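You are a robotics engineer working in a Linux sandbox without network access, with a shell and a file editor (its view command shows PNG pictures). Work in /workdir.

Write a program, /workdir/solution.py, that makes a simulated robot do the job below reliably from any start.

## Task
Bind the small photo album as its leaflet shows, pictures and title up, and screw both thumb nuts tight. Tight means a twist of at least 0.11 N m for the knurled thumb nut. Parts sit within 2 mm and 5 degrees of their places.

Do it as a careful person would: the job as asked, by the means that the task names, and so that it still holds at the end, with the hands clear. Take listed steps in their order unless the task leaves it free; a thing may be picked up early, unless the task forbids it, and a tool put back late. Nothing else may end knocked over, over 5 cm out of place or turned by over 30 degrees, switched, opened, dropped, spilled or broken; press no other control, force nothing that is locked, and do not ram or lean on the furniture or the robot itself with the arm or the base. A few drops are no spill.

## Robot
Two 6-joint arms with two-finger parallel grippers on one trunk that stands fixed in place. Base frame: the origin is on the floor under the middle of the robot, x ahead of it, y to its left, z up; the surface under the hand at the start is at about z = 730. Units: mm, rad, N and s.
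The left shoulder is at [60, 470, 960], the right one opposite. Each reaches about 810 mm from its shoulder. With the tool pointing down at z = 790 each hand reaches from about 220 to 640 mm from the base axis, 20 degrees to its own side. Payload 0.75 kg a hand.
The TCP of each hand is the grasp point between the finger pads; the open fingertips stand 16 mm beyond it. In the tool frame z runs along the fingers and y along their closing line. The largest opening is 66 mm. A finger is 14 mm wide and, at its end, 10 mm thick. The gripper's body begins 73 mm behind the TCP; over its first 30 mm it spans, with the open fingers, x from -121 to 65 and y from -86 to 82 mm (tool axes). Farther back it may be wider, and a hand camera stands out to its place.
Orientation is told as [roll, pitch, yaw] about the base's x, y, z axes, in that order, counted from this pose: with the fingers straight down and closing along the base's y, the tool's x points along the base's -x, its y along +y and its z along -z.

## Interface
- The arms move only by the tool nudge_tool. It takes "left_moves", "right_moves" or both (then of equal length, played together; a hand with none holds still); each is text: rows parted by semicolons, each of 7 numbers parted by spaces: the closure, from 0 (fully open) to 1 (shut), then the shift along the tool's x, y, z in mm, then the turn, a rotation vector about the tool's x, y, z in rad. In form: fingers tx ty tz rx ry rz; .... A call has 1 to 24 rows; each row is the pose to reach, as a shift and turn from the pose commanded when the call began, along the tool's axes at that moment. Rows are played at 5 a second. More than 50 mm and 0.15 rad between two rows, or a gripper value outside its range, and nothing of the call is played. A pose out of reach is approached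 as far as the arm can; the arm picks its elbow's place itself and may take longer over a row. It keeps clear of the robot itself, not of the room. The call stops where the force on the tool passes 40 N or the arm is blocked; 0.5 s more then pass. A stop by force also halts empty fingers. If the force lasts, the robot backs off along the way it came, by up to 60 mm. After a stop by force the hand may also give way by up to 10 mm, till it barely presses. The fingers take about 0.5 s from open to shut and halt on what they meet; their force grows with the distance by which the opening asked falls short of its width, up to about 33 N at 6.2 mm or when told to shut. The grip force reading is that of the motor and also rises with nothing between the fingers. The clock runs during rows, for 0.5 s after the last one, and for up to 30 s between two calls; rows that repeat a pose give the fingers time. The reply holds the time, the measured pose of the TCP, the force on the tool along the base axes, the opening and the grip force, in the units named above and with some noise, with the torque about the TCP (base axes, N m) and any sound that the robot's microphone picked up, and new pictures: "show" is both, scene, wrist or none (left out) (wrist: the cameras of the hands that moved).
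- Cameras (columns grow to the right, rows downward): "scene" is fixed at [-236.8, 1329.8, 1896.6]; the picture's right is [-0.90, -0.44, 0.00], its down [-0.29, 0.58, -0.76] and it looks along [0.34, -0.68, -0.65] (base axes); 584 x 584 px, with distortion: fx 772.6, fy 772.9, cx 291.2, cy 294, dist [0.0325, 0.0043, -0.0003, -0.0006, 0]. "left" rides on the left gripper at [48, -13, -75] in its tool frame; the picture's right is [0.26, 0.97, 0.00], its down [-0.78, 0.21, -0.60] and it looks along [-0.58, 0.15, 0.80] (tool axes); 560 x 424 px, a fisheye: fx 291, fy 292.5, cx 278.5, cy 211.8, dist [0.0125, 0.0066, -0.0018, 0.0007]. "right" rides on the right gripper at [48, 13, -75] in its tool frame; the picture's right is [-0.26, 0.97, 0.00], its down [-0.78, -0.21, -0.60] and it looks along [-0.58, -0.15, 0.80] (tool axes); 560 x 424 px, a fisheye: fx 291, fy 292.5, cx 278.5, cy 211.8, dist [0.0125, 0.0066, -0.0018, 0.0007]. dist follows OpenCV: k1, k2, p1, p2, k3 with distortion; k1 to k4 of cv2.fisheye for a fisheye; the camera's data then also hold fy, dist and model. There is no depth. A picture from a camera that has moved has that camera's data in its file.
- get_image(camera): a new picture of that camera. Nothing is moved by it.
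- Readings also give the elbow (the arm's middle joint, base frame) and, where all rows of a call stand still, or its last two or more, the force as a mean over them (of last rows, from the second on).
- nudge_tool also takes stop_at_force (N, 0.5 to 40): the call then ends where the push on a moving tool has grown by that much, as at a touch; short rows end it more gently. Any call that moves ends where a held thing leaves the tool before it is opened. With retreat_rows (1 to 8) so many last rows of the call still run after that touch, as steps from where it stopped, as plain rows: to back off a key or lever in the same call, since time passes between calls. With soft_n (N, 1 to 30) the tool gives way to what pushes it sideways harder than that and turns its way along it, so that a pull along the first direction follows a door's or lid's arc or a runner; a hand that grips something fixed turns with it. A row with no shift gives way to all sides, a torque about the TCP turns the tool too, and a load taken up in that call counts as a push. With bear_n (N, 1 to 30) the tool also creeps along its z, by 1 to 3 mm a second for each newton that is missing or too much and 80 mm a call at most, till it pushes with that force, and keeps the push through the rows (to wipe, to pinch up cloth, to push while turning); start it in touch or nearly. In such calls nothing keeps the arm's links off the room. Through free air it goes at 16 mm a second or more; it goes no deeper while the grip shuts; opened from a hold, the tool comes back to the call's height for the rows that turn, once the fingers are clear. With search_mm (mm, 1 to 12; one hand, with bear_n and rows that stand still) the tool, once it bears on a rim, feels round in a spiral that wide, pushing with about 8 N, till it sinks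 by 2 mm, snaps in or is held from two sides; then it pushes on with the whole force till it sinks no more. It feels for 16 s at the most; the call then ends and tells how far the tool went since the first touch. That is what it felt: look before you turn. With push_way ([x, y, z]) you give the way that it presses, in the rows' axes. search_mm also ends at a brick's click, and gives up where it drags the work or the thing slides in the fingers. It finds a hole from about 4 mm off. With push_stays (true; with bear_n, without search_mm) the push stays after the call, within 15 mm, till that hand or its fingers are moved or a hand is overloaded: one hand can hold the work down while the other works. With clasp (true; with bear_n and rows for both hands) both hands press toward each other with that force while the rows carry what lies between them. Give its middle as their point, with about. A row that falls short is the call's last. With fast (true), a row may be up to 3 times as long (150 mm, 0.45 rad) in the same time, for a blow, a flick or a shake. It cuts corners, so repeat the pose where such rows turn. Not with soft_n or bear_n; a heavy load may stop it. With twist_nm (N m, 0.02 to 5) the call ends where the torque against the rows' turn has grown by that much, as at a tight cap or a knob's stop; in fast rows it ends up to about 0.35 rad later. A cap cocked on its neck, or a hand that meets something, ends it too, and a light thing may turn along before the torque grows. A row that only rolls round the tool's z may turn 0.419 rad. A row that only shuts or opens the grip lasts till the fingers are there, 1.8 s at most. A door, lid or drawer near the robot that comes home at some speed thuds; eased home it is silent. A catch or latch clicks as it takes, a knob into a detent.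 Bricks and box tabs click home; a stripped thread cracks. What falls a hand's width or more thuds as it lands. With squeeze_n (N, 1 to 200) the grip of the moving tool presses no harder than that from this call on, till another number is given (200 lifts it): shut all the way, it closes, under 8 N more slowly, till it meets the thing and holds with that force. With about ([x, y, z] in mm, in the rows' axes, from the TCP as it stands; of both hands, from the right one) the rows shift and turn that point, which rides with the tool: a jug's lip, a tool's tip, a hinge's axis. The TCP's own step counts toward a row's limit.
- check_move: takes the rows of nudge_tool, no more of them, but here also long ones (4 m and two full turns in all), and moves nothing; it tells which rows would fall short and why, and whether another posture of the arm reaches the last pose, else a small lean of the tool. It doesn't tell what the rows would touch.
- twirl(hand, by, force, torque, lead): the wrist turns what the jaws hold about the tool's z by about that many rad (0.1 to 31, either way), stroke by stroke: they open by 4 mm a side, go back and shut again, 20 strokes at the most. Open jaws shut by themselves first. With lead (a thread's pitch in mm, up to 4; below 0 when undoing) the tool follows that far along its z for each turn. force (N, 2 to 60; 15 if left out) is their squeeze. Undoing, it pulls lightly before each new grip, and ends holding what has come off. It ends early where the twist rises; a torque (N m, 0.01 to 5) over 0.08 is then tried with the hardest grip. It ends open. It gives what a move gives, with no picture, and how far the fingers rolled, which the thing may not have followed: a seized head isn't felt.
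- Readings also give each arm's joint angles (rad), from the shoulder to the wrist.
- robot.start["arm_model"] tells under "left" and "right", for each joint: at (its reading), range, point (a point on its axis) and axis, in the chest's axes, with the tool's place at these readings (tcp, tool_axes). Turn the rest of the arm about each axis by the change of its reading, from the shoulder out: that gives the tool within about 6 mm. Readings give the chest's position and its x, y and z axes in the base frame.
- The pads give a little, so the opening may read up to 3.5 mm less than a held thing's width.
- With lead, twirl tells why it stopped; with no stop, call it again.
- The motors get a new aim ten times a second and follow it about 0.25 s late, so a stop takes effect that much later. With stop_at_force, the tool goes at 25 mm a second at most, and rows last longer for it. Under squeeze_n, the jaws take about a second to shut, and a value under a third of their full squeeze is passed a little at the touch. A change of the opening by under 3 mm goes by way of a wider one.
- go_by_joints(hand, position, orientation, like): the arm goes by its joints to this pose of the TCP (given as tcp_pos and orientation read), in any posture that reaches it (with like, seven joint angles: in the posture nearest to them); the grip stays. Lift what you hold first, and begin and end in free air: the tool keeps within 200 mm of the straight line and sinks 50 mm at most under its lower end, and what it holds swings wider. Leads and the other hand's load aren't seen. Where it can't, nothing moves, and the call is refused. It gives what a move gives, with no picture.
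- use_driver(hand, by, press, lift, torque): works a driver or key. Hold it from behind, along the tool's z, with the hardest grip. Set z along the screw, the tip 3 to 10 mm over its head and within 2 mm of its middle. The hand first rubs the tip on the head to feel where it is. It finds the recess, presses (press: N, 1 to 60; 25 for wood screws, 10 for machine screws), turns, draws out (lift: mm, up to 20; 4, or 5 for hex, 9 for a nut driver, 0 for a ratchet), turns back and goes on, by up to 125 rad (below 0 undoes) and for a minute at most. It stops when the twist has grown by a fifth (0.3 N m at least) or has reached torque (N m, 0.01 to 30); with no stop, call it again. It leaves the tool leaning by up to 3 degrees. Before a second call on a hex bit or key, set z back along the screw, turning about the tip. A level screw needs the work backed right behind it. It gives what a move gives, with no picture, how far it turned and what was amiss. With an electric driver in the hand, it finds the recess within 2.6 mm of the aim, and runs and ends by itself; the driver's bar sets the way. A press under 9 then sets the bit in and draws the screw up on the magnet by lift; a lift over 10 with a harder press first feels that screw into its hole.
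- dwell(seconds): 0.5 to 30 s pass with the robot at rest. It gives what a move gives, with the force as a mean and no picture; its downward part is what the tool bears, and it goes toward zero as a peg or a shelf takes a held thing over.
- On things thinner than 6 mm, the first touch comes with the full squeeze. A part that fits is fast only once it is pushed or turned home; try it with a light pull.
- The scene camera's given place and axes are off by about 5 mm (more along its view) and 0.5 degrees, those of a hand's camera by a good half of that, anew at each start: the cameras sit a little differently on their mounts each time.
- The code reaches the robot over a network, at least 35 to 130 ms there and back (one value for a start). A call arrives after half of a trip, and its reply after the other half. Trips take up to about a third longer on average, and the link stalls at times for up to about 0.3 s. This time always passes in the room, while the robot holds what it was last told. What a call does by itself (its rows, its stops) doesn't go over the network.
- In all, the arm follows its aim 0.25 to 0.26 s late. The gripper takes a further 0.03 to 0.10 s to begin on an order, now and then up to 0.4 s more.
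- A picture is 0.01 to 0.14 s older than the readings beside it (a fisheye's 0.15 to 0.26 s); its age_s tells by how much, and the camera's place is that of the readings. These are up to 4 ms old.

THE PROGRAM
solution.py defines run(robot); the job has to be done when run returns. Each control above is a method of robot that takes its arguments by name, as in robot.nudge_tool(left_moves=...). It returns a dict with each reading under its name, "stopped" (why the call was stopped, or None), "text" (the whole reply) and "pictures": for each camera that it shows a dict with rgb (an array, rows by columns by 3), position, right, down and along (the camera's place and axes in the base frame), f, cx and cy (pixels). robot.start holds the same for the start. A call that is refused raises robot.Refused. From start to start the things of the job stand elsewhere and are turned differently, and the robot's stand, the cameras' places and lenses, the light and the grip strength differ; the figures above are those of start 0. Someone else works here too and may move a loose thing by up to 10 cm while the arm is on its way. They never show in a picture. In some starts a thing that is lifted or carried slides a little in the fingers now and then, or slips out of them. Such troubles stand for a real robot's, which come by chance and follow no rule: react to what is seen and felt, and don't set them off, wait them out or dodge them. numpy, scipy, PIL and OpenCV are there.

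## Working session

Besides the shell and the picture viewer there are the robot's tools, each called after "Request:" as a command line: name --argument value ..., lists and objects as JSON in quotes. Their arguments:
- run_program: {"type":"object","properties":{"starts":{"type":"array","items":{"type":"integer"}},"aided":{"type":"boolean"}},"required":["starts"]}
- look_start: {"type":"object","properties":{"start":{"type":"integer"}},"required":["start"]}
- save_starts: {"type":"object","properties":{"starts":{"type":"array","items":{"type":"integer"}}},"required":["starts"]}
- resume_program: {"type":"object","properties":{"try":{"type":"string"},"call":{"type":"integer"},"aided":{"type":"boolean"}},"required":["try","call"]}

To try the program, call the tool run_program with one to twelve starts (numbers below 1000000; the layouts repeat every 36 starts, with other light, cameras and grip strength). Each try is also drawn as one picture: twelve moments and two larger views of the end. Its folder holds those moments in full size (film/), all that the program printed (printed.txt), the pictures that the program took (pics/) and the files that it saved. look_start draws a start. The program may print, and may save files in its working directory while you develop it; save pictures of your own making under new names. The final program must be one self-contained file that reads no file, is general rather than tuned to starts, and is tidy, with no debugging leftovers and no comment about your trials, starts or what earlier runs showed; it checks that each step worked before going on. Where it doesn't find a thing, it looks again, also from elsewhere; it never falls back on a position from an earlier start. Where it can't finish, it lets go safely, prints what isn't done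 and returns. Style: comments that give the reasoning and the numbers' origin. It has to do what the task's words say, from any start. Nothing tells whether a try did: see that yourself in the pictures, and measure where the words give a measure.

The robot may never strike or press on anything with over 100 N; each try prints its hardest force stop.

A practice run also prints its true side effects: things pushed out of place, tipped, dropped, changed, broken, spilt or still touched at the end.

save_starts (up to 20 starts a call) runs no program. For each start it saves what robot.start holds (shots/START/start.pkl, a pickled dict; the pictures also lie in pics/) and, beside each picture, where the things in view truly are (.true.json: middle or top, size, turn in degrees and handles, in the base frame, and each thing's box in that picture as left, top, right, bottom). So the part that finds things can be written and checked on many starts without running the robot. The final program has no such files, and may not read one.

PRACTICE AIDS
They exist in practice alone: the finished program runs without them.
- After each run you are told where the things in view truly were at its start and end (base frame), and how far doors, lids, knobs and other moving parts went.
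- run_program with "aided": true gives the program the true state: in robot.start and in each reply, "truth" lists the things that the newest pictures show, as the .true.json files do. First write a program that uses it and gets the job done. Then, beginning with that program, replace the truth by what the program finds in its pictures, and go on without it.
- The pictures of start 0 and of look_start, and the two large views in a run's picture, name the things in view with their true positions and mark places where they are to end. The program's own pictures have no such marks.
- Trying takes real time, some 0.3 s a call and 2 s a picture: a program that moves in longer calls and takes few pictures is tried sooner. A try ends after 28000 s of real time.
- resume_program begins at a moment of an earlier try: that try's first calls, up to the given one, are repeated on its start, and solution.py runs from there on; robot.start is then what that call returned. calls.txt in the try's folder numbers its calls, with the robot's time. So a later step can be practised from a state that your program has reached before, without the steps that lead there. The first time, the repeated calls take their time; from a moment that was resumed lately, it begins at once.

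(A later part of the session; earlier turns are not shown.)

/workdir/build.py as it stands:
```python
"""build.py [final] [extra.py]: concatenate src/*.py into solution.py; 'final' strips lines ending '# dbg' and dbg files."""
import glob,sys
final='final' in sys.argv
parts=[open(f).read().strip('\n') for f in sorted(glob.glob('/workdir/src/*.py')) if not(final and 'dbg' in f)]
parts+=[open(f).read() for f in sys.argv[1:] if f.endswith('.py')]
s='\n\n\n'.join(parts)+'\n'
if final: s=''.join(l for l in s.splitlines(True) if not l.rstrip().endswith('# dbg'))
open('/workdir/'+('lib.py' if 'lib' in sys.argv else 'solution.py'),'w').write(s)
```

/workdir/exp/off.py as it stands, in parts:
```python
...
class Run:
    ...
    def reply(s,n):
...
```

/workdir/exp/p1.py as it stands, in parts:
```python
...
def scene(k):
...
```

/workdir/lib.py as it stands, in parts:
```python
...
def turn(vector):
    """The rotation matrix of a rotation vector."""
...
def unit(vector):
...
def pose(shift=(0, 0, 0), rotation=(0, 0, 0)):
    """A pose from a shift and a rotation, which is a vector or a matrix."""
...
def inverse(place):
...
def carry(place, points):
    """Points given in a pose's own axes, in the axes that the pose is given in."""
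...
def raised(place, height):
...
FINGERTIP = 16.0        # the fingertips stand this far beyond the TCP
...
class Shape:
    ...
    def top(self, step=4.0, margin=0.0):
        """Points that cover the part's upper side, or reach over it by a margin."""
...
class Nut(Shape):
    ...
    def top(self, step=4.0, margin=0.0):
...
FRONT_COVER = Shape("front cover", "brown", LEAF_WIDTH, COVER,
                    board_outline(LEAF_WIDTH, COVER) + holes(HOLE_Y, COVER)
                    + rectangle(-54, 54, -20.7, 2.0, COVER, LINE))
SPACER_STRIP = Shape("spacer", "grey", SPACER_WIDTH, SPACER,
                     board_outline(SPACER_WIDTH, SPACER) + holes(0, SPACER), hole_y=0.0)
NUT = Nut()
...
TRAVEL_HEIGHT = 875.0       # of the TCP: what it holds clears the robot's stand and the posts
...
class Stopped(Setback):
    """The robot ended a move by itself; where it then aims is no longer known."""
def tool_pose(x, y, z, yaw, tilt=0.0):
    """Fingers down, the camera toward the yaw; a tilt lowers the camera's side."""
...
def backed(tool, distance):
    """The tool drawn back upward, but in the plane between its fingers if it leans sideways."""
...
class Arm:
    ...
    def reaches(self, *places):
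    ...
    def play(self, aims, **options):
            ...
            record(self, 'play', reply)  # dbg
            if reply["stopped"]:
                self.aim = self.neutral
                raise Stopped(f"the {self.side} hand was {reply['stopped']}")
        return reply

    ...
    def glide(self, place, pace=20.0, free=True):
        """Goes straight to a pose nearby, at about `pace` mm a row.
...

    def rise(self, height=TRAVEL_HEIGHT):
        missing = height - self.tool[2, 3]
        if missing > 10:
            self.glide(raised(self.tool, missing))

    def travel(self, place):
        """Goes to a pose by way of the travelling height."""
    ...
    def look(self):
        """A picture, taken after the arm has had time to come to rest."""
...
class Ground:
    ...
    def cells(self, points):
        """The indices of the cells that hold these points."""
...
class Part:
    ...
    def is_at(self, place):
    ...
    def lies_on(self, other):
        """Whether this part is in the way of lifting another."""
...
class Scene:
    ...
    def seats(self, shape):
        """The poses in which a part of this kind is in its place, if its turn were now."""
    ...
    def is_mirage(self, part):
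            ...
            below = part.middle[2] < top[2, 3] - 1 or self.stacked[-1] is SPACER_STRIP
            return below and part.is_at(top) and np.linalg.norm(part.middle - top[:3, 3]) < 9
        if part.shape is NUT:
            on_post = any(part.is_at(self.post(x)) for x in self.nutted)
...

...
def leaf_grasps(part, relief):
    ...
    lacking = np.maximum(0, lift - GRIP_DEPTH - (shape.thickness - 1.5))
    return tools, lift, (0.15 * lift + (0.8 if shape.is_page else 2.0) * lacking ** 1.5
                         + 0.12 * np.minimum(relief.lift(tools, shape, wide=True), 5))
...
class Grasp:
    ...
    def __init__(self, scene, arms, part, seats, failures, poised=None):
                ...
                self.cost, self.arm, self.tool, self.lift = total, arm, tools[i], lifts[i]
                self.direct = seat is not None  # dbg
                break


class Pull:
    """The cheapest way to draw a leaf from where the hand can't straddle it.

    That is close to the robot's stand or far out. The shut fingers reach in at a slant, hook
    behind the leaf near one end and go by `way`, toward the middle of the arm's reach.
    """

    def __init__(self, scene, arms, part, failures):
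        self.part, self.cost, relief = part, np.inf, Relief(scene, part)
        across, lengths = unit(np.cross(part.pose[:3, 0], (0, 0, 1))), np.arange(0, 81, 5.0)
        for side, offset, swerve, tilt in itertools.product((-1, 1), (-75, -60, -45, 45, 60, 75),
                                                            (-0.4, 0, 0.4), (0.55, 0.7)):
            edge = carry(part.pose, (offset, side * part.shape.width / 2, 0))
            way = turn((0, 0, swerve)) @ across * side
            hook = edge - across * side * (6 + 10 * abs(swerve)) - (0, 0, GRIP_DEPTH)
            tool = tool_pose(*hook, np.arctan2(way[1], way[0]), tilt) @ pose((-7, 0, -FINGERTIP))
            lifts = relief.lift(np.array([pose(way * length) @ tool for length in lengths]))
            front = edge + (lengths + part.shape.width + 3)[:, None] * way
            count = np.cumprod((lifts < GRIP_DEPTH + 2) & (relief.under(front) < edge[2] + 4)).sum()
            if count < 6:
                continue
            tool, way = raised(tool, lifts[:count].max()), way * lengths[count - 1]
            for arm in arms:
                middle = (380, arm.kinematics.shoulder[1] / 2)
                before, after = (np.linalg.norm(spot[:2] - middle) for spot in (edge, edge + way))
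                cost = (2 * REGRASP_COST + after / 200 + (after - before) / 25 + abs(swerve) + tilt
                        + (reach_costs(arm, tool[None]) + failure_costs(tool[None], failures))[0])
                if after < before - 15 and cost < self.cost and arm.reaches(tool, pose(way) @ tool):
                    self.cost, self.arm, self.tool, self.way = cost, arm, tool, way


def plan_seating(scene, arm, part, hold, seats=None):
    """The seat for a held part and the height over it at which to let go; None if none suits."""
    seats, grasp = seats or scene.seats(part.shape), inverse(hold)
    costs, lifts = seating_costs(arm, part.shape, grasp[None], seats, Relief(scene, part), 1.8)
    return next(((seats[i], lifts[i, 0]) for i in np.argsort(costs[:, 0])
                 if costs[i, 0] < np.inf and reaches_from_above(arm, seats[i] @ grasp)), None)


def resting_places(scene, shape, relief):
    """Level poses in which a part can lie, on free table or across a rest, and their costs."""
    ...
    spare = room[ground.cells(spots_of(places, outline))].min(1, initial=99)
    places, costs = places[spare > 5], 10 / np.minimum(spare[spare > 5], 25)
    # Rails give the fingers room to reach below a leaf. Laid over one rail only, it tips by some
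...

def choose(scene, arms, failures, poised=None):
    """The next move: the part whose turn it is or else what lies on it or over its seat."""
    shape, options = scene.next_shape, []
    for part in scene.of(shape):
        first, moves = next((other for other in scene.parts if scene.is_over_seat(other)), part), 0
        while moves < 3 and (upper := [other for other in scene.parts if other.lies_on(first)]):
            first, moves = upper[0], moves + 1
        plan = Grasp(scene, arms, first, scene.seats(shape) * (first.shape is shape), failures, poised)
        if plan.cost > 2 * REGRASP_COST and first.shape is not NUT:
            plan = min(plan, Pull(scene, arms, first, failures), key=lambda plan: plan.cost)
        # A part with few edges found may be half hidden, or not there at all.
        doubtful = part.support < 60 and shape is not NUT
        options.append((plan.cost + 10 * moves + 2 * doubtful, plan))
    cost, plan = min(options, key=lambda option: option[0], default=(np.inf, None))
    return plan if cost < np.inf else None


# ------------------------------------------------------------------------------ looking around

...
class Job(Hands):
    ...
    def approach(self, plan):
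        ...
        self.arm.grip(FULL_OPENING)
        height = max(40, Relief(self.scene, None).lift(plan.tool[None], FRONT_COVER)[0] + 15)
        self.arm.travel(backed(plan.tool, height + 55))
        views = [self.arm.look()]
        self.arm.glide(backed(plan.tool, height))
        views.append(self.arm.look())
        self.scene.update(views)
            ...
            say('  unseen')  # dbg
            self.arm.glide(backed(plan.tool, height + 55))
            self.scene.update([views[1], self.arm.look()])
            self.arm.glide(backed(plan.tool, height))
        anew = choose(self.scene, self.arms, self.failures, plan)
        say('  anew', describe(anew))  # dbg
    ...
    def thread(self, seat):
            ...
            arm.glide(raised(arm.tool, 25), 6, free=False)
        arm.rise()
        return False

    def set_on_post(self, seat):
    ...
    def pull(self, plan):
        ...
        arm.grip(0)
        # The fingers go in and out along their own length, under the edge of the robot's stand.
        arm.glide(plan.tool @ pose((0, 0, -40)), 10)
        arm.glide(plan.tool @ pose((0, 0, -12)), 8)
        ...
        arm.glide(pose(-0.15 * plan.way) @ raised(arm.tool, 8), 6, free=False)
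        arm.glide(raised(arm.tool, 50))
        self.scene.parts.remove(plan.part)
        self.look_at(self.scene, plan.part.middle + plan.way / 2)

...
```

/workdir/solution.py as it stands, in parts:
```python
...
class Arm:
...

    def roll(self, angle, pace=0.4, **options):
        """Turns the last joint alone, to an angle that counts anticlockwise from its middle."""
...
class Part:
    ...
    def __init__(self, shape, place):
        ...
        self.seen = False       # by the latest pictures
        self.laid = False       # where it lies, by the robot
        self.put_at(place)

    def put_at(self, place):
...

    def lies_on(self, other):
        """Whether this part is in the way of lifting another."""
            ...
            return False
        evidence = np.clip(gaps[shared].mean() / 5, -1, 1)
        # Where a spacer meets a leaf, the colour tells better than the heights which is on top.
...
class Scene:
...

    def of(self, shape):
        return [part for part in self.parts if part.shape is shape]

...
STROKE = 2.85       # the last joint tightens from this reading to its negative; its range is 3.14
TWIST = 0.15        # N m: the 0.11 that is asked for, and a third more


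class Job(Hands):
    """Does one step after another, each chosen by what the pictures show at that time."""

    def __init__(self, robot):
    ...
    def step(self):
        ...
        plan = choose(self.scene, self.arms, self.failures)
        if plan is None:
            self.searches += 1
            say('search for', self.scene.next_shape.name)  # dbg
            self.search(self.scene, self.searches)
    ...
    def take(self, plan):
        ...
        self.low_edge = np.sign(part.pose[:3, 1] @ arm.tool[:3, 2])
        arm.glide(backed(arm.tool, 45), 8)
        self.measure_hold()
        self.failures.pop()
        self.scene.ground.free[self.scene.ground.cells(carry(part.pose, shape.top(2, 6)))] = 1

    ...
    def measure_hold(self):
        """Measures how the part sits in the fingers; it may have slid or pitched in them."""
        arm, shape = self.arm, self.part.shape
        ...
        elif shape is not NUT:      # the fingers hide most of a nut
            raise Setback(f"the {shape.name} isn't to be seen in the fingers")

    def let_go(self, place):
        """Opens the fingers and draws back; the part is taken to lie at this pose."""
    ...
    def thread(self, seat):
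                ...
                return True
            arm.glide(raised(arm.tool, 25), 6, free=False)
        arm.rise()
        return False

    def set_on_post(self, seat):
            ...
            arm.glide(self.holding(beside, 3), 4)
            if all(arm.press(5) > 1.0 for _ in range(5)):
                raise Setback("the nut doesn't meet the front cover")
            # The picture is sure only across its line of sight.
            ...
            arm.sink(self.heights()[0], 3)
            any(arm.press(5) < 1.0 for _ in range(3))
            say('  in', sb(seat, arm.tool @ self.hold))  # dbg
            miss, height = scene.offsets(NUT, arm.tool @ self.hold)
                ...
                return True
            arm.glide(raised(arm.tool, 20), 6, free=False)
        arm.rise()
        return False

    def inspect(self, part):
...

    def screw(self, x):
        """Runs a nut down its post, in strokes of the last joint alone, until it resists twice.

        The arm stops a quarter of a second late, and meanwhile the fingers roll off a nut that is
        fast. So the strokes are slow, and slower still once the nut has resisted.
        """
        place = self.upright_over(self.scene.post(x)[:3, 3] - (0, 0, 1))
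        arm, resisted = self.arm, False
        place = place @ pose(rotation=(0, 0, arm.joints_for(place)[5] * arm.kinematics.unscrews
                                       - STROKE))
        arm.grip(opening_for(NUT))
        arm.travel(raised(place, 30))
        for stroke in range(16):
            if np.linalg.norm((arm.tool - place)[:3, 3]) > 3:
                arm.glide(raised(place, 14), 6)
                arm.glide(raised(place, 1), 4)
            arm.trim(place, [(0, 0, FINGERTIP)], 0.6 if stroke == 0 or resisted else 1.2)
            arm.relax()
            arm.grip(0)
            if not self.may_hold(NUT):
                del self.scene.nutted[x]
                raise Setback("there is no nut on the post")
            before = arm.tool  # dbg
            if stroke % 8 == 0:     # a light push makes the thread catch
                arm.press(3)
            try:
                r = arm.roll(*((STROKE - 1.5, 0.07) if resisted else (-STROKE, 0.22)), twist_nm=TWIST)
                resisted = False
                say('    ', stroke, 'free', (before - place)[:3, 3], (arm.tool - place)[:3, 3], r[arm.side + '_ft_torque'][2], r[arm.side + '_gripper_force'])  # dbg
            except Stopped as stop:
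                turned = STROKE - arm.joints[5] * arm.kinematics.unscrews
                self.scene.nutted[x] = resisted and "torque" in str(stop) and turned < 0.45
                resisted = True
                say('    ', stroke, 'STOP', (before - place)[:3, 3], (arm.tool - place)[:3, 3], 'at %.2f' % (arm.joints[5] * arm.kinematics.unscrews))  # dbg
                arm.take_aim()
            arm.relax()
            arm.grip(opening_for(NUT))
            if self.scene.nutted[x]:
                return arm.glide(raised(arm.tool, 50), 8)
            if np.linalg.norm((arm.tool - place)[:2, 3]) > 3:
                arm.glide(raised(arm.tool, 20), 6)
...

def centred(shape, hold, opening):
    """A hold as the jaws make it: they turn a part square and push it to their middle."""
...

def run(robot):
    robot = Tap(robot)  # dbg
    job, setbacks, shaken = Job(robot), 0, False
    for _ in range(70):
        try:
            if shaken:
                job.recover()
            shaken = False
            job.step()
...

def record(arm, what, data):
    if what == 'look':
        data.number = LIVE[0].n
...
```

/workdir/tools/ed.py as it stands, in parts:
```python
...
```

```bash
cd /workdir && cp -r src /workdir/src_023 && PYTHONPATH=tools python - <<'EOF'
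from ed import *
# --- arm
sub('g_arm','''            if reply["stopped"]:
                self.aim = self.neutral
                raise Stopped(f"the {self.side} hand was {reply['stopped']}")
''','''            if reply["stopped"] or "out of reach" in reply["text"]:
                self.aim = self.neutral
                raise Stopped(f"the {self.side} hand was {reply['stopped'] or 'out of reach'}")
''')
sub('g_arm','''        missing = height - self.tool[2, 3]
        if missing > 10:
            self.glide(raised(self.tool, missing))
''','''        """Goes up, and forward too if the fingers have reached under the edge of the stand."""
        x, _, z = self.tool[:3, 3]
        if z < height - 10:
            self.glide(pose((max(0.0, 230 - x), 0, height - z)) @ self.tool)
''')
sub('g_arm','def rise(self, height=TRAVEL_HEIGHT):','def rise(self):')
sub('g_arm','if z < height - 10:','if z < TRAVEL_HEIGHT - 10:')
sub('g_arm','0, height - z)) @ self.tool)','0, TRAVEL_HEIGHT - z)) @ self.tool)')
# --- planning
sub('i_planning','(0.8 if shape.is_page else 2.0)','(0.4 if shape.is_page else 2.0)')
sub('i_planning','''                self.direct = seat is not None  # dbg
                break
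''','''                self.direct = seat is not None  # dbg
                break

    def stations(self, scene):
        """Where the hand looks at the part from, on its way down."""
        height = max(40, Relief(scene, None).lift(self.tool[None], FRONT_COVER)[0] + 15)
        return backed(self.tool, height + 55), backed(self.tool, height)
''')
between('i_planning','class Pull:','def plan_seating','''class Pull:
    """The cheapest way to draw a leaf from where the hand can't straddle it.

    That is close to the robot's stand or far out. The shut fingers reach in at a slant, hook
    behind the leaf near one end and go by `way`, toward the middle of the table.
    """

    def __init__(self, scene, arms, part, failures):
        self.part, self.cost, relief = part, np.inf, Relief(scene, part)
        across, lengths = unit(np.cross(part.pose[:3, 0], (0, 0, 1))), np.arange(0, 81, 5.0)
        # A page is pulled more unwillingly than a spacer, since it may plough under others.
        effort = (2 if part.shape is SPACER_STRIP else 3) * REGRASP_COST
        for side, offset, swerve, tilt in itertools.product((-1, 1), (-75, -60, -45, 45, 60, 75),
                                                            (-0.4, 0, 0.4), (0.55, 0.7)):
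            back, front = carry(part.pose, [(offset, way * part.shape.width / 2, 0)
                                            for way in (side, -side)])
            way = turn((0, 0, swerve)) @ across * side
            hook = back - across * side * (6 + 10 * abs(swerve)) - (0, 0, GRIP_DEPTH)
            tool = tool_pose(*hook, np.arctan2(way[1], way[0]), tilt) @ pose((-7, 0, -FINGERTIP))
            lifts = relief.lift(np.array([pose(way * length) @ tool for length in lengths]))
            ahead = relief.under(front + (lengths + 3)[:, None] * way)
            count = np.cumprod((lifts < GRIP_DEPTH + 2) & (ahead < front[2] + 4)).sum()
            if count < 5 or not scene.ground.table[scene.ground.cells(hook)]:
                continue
            tool, way = raised(tool, lifts[:count].max()), way * lengths[count - 1]
            for arm in arms:
                middle = (380, scene.jig[1, 3] + 0.3 * arm.kinematics.shoulder[1])
                before, after = (np.linalg.norm(spot[:2] - middle) for spot in (back, back + way))
                cost = (effort + after / 200 + (after - before) / 25 + abs(swerve) + tilt
                        + (reach_costs(arm, tool[None]) + failure_costs(tool[None], failures))[0])
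                if (after < before - 10 and cost < self.cost
                        and arm.reaches(tool, pose(way) @ tool, tool @ pose((0, 0, -150)))):
                    self.cost, self.arm, self.tool, self.way = cost, arm, tool, way

    def stations(self, scene):
        """The fingers go in along their own length, which passes under the edge of the stand."""
        return self.tool @ pose((0, 0, -150)), self.tool @ pose((0, 0, -95))


''')
sub('i_planning','places, costs = places[spare > 5], 10 / np.minimum(spare[spare > 5], 25)','places, costs = places[spare > 7], 18 / np.minimum(spare[spare > 7], 30)')
between('i_planning','def choose(',None,'''def choose(scene, arms, failures, poised=None):
    """The next move: the part whose turn it is or else what lies on it or over its seat."""
    shape, options = scene.next_shape, []
    in_the_way = [part for part in scene.parts if scene.is_over_seat(part)]
    for part in scene.of(shape):
        first, moves = (in_the_way + [part])[0], 0
        while moves < 3 and (upper := [other for other in scene.parts if other.lies_on(first)]):
            first, moves = upper[0], moves + 1
        due = first.shape is shape and all(other is first for other in in_the_way)
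        plan = Grasp(scene, arms, first, scene.seats(shape) * due, failures, poised)
        if plan.cost > 2 * REGRASP_COST and first.shape is not NUT:
            plan = min(plan, Pull(scene, arms, first, failures), key=lambda plan: plan.cost)
        # A part with few edges found may be half hidden, or not there at all.
        doubtful = part.support < 60 and shape is not NUT
        options.append((plan.cost + 10 * moves + 2 * doubtful, plan))
    cost, plan = min(options, key=lambda option: option[0], default=(np.inf, None))
    return plan if cost < np.inf else None
''')
# --- scene
sub('h_scene','''            return below and part.is_at(top) and np.linalg.norm(part.middle - top[:3, 3]) < 9
''','''            aside = np.linalg.norm(carry(inverse(top), part.middle)[1:])
            return below and part.is_at(top) and aside < 9
''')
# --- job
sub('k_job','''        height = max(40, Relief(self.scene, None).lift(plan.tool[None], FRONT_COVER)[0] + 15)
        self.arm.travel(backed(plan.tool, height + 55))
        views = [self.arm.look()]
        self.arm.glide(backed(plan.tool, height))
''','''        far, near = plan.stations(self.scene)
        self.arm.travel(far)
        views = [self.arm.look()]
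        self.arm.glide(near)
''')
sub('k_job','''            self.arm.glide(backed(plan.tool, height + 55))
            self.scene.update([views[1], self.arm.look()])
            self.arm.glide(backed(plan.tool, height))
''','''            self.arm.glide(far)
            self.scene.update([views[1], self.arm.look()])
            self.arm.glide(near)
''')
sub('k_job','''        # The fingers go in and out along their own length, under the edge of the robot's stand.
''','')
sub('k_job','''        arm.glide(raised(arm.tool, 50))
        self.scene.parts.remove(plan.part)
''','''        arm.rise()
        self.scene.parts.remove(plan.part)
''')
EOF
python build.py lib && cd exp && for k in 1 2 5 7 8 9 17 21 23 25 29 31 35; do NB=1 OMP_NUM_THREADS=1 python p1.py $k; done 2>&1 | cut -c1-330
```

```text
1 (blL4/25^16) blL1/-5 spL3/0 orR6/-15 (spL4/5^16) spL0/10 yeL1/15 (spL4/-20^16) spL0/10 grR0/5 (spL6/35^16) spL0/10 (frL4/30^16) frL1/10 thR0/0 thR0/-10
2 blL0/5 spL2/-10 orR3/-10 spL3/10 yeL0/5 (spL4/10^16) spL0/0 (B:thR1/24^0) grR0/0 (PULLl7 80) spL2/10 frR1/10 thR0/0 thR0/10
5 blL3/5 spL0/0 orR0/5 spL1/5 (PULLl6 80) (B:spL0/20^16) yeL3/5 spL0/-5 grL2/5 (spL4/30^16) spL0/0 frL0/0 thL0/-5 thL0/5
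7 blL3/0 spL3/-15 (orR4/10^2) orR3/-10 (B:yeL0/10^2) (spL4/30^16) spL1/15 yeL0/5 (PULLl6 80) (PULLl6 80) spL1/-20 grL1/0 spL4/-15 frL1/-5 thL0/-5 thL1/15
8 blL0/0 spL0/0 orR0/0 (B:yeL0/0^16) spL1/10 yeL0/0 (PULLl9 80) (spL5/40^16) spL0/-10 grR0/0 (PULLl6 80) spL1/-10 frL2/5 thR0/-5 thR0/10
9 blL1/10 spL1/5 orR0/0 spL1/10 yeL2/-10 spL2/15 grL0/0 (PULLl8 80) spL2/-20 frL1/5 thR0/-5 thL2/-15
17 blL0/-5 (B:yeL0/40^16) spL2/20 (B:thR0/4^0) orR1/0 spL2/20 yeL0/-5 (spL4/-30^16) spL0/-5 grL1/0 (PULLl6 80) spL1/15 frL0/-5 thL0/5 thL0/5
21 blL4/5 spL1/15 (orR4/10^2) orL2/10 spL4/30 yeL1/5 (spL4/-20^16) spL0/0 grL1/0 (PULLl6 80) spL2/20 frL0/0 thL0/0 thL1/10
23 blL1/15 spL2/25 (B:thR0/18^0) orR1/5 spL2/25 (B:spL0/15^2) yeL2/10 spR0/5 (PULLr13 35) grR1/5 (PULLl9 80) spL2/20 frR1/10 thR0/0 thR0/5
25 blL0/0 spL1/15 (B:thR0/-13^0) orR0/0 (PULLr6 80) spR4/5 yeL1/10 (PULLl6 80) spL4/-15 (grR4/30^16) grR1/0 (PULLl6 80) spL1/-15 frL1/5 thL0/0 thR1/20
29 blL1/10 spL1/15 orR0/0 spL1/5 yeL0/5 spL0/5 grR0/5 (PULLl6 80) spL1/10 (frR4/25^16) frR1/5 thR0/-10 thR1/-15
31 blL0/5 spL0/0 orR0/10 spL1/15 yeL3/-25 spL1/20 grL1/0 (PULLl8 80) spL2/20 frL0/0 thR0/5 thR3/30
35 blL3/15 spL3/25 orR0/5 (spL4/-5^16) spR1/10 (yeL8/0[466. 167. 743.]^16) yeR1/10 (spR4/-20^16) spR1/0 grR0/0 (PULLl6 80) spL3/25 (frL7/35^16) frR1/10 thR1/-15 thR1/-15
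```

```bash
cd /workdir && PYTHONPATH=tools python - <<'EOF'
from ed import *
sub('h_scene','''        self.laid = False       # where it lies, by the robot
''','''        self.laid = False       # where it lies, by the robot
        self.riders = []        # the parts that came up with it when it was lifted
''')
between('h_scene','    def lies_on(self, other):','        evidence = np.clip','''    def meets(self, other):
        """Whether the two overlap as seen from above."""
        if other is self or other.shape is NUT:
            return other is not self and self.shape is not NUT and other.meets(self)
        points = self.middle[None] if self.shape is NUT else carry(self.pose, self.shape.top(3))
        return np.isfinite(other.gap_over(points)).any()

    def lies_on(self, other):
        """Whether this part is in the way of lifting another."""
        if not self.meets(other):
            return False
        if self in other.riders or other in self.riders:
            return self in other.riders
        if self.shape is NUT:
            return other.gap_over(self.middle[None])[0] < 0
        points = carry(other.pose, other.shape.top(3) * (1, 1, 0.5))
        gaps = self.gap_over(points) + self.shape.thickness / 2
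        shared = np.isfinite(gaps)
        if shared.sum() < 3:
            return False
''')
sub('h_scene','''        if other is self or other.shape is NUT:
            return other is not self and self.shape is not NUT and other.meets(self)
        points = self.middle[None] if self.shape is NUT else carry(self.pose, self.shape.top(3))
        return np.isfinite(other.gap_over(points)).any()
''','''        return other is not self and any(
            np.isfinite(flat.gap_over(carry(part.pose, part.shape.top(3)))).any()
            for flat, part in ((self, other), (other, self)) if flat.shape is not NUT)
''')
sub('h_scene','''    def of(self, shape):
''','''    def rider(self, part, lifted, view):
        """The neighbour, if any, that has come up with a part that is now at the pose `lifted`."""
        for other in filter(part.meets, self.parts):
            up, down = (Fit(other.shape, [view], move @ other.pose, spread(4, 4, 4, 0.1, 0.1, 0.05))
                        for move in (lifted @ inverse(part.pose), np.eye(4)))
            say('  rider?', other.shape.name, 'up %.0f %.2f down %.0f %.2f' % (up.support, up.share, down.support, down.share))  # dbg
            if believable(up) and up.share > 0.45 and up.support > 1.3 * down.support:
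                return other
        return None

    def of(self, shape):
''')
sub('k_job','''        arm.glide(backed(arm.tool, 45), 8)
        self.measure_hold()
        self.failures.pop()
''','''        below = arm.tool
        arm.glide(backed(below, 45), 8)
        view = self.measure_hold()
        self.failures.pop()
        if rider := self.scene.rider(part, arm.tool @ self.hold, view):
            arm.glide(backed(below, 12), 8)
            arm.glide(below, 4, free=False)
            self.let_go(arm.tool @ self.hold).riders.append(rider)
            raise Setback(f"the {rider.shape.name} comes up with the {shape.name}")
''')
sub('k_job','''        """Measures how the part sits in the fingers; it may have slid or pitched in them."""''','''        """Measures how the part sits in the fingers, where it may slide; returns the picture."""''')
sub('k_job','''            raise Setback(f"the {shape.name} isn't to be seen in the fingers")
''','''            raise Setback(f"the {shape.name} isn't to be seen in the fingers")
        return view
''')
sub('k_job','''            if plan is None:
                break
            arm.glide(self.holding(seat, tips + 15, aside), 7)''','''            if plan is None:
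                return False
            arm.glide(self.holding(seat, tips + 15, aside), 7)''')
sub('k_job','''            arm.glide(raised(arm.tool, 25), 6, free=False)
        arm.rise()
        return False
''','''            arm.glide(raised(arm.tool, 25), 6, free=False)
        raise Setback(f"the {shape.name} doesn't go onto the posts")
''')
sub('k_job','''            arm.glide(raised(arm.tool, 20), 6, free=False)
        arm.rise()
        return False
''','''            arm.glide(raised(arm.tool, 20), 6, free=False)
        raise Setback("the nut doesn't go onto its post")
''')
sub('k_job','''            any(arm.press(5) < 1.0 for _ in range(3))
''','''            arm.touch_down(3)
''')
sub('k_job','''            if all(arm.press(5) > 1.0 for _ in range(5)):
''','''            if not arm.touch_down(5):
''')
sub('g_arm','''    def roll(self, angle''','''    def touch_down(self, steps):
        """Presses down in steps of 5 mm until the hand is held up; returns whether it was."""
        return any(self.press(5) < 1.0 for _ in range(steps))

    def roll(self, angle''')
sub('k_job','TWIST = 0.15        # N m: the 0.11 that is asked for, and a third more','''# N m: a little over the 0.11 that is asked for. The arm stops late and so twists on until the pads
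# slip on the nut's rim, which they do from about 0.14 N m with a weak grip.
TWIST = 0.125''')
between('k_job','    def screw(self, x):','def centred(','''    def screw(self, x):
        """Runs a nut down its post, in strokes of the last joint alone, until it resists twice.

        The arm stops a quarter of a second late, and meanwhile the fingers roll off a nut that is
        fast. So the strokes are slow, and slower still once the nut has resisted.
        """
        top = self.upright_over(self.scene.post(x)[:3, 3] - (0, 0, 1))
        arm, resisted = self.arm, False
        top = top @ pose(rotation=(0, 0, arm.joints_for(top)[5] * arm.kinematics.unscrews - STROKE))
        arm.grip(opening_for(NUT))
        arm.travel(raised(top, 30))
        for stroke in range(16):
            place = raised(top, -0.5 * min(stroke, 6))      # the nut sinks 0.7 mm with a stroke
            miss = (arm.tool - place)[:3, 3]
            if np.linalg.norm(miss) > 4:
                arm.glide(raised(place, 14), 6)
                arm.glide(raised(place, 1), 4)
            elif miss[2] > 1:
                arm.press(miss[2])
            arm.trim(place, [(0, 0, FINGERTIP)], 0.6 if stroke == 0 or resisted else 1.2)
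            arm.relax()
            arm.grip(0)
            if not self.may_hold(NUT):
                del self.scene.nutted[x]
                raise Setback("there is no nut on the post")
            before = arm.tool  # dbg
            if stroke % 8 == 0 and not resisted:        # a light push makes the thread catch
                arm.press(3)
            try:
                arm.roll(*((STROKE - 1.5, 0.07) if resisted else (-STROKE, 0.22)), twist_nm=TWIST)
                resisted = False
                say('    ', stroke, 'free', (before - place)[:3, 3], (arm.tool - place)[:3, 3], arm.last[arm.side + '_ft_torque'][2], arm.last[arm.side + '_gripper_force'])  # dbg
            except Stopped as stop:
                twisted = "torque" in str(stop)
                self.scene.nutted[x], resisted = resisted and twisted, twisted
                say('    ', stroke, 'STOP', (before - place)[:3, 3], (arm.tool - place)[:3, 3], 'at %.2f' % (arm.joints[5] * arm.kinematics.unscrews), arm.last[arm.side + '_gripper_force'])  # dbg
                arm.take_aim()
            arm.relax()
            arm.grip(opening_for(NUT))
            spy(arm, stroke)  # dbg
            if self.scene.nutted[x]:
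                arm.glide(raised(arm.tool, 50), 8)
                return
            if np.linalg.norm((arm.tool - place)[:2, 3]) > 3:
                arm.glide(raised(arm.tool, 20), 6)
            arm.roll(STROKE)
        raise Setback("the nut doesn't come tight")

    def get_clear(self):
        """After a setback: draws the hand up and lays down what it still holds."""
        arm, scene = self.arm, self.scene
        arm.take_aim()
        arm.grip(0 if self.part else min(FULL_OPENING, max(arm.opening + 8, opening_for(NUT))))
        if self.part and arm.opening < EMPTY:
            scene.parts.remove(self.part)
            self.part = None
        elif self.part and scene.is_threaded(self.part.shape, arm.tool @ self.hold):
            self.let_go(arm.tool @ self.hold)
        arm.rise()
        if self.part:
            self.lay_down()

    def recover(self):
        """Gets clear and looks at what has become of the spot where the hand was."""
        spot = carry(self.arm.tool, (0, 0, FINGERTIP))
        self.get_clear()
        if self.scene:
            self.look_at(self.scene, spot)
            tell(self.scene)  # dbg

    def work(self):
        """Goes on until the album is bound, or until too many steps have failed."""
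        setbacks, shaken = [], False
        for _ in range(MOST_STEPS):
            try:
                if shaken:
                    self.recover()
                shaken = False
                self.step()
            except (Setback, self.arm.robot.Refused, np.linalg.LinAlgError) as setback:
                say('SETBACK', setback)  # dbg
                setbacks, shaken = setbacks + [setback], True
            if self.done or len(setbacks) > MOST_SETBACKS or self.searches > MOST_SEARCHES:
                break
            if self.arm.robot.n > CAP: break  # dbg
        print('setbacks', len(setbacks), 'calls', self.arm.robot.n, 'cpu %.0f' % time.process_time())  # dbg
        if setbacks and not self.done:
            print(f"The last setback was that {setbacks[-1]}.")

    def leave(self):
        """Lets go of whatever is still held, takes the hand away and tells what isn't done."""
        for act in (self.get_clear, self.arm.park):
            with contextlib.suppress(Setback, self.arm.robot.Refused):
                act()
        stacked, nutted = (self.scene.stacked, self.scene.nutted) if self.scene else ([], {})
        undone = [f"the {shape.name} isn't on the posts" for shape in LEAVES[len(stacked):]]
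        undone += ["a thumb nut isn't tight"] * (2 - sum(nutted.values()))
        print("Not done: " + "; ".join(undone) + "." if undone else "The album is bound.")


''')
between('k_job','def run(robot):',None,'''def run(robot):
    robot = Tap(robot)  # dbg
    job = Job(robot)
    try:
        job.work()
    finally:
        job.leave()
''')
sub('k_job','''

class Job(Hands):''','''
MOST_STEPS, MOST_SETBACKS, MOST_SEARCHES = 90, 12, 3    # the job itself takes about 30 steps


class Job(Hands):''')
sub('y_dbg','''def record(arm, what, data):
''','''CAP = 1250


def spy(arm, stroke):
    if 'truth' in arm.robot.start and stroke > 4:
        r = arm.play([arm.aim] * 2, show='wrist')
        say('      spy', [(t['centre'], t['yaw']) for t in r['truth'] if 'nut' in t['name'] and t['centre'][2] > 770])


def record(arm, what, data):
    if what == 'play':
        arm.last = data
''')
sub('y_dbg','''    if what == 'look':''','''    elif what == 'look':''')
EOF
python build.py lib && python build.py && python -c "import ast;ast.parse(open('solution.py').read())" && python -m pyflakes solution.py 2>&1 | head; cd exp;  for k in 2 7 17; do NB=1 OMP_NUM_THREADS=1 python p1.py $k; done 2>&1 | cut -c1-330
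```

```text
python3.13: No module named pyflakes
2 blL0/5 spL2/-10 orR3/-10 spL3/10 yeL0/5 (spL4/10^16) spL0/0 (B:thR1/24^0) grR0/0 (PULLl7 80) spL2/10 frR1/10 thR0/0 thR0/10
7 blL3/0 spL3/-15 (orR4/10^2) orR3/-10 (B:yeL0/10^2) (spL4/30^16) spL1/15 yeL0/5 (PULLl6 80) (PULLl6 80) spL1/-20 grL1/0 spL4/-15 frL1/-5 thL0/-5 thL1/15
17 blL0/-5 (B:yeL0/40^16) spL2/20 (B:thR0/4^0) orR1/0 spL2/20 yeL0/-5 (spL4/-30^16) spL0/-5 grL1/0 (PULLl6 80) spL1/15 frL0/-5 thL0/5 thL0/5
```

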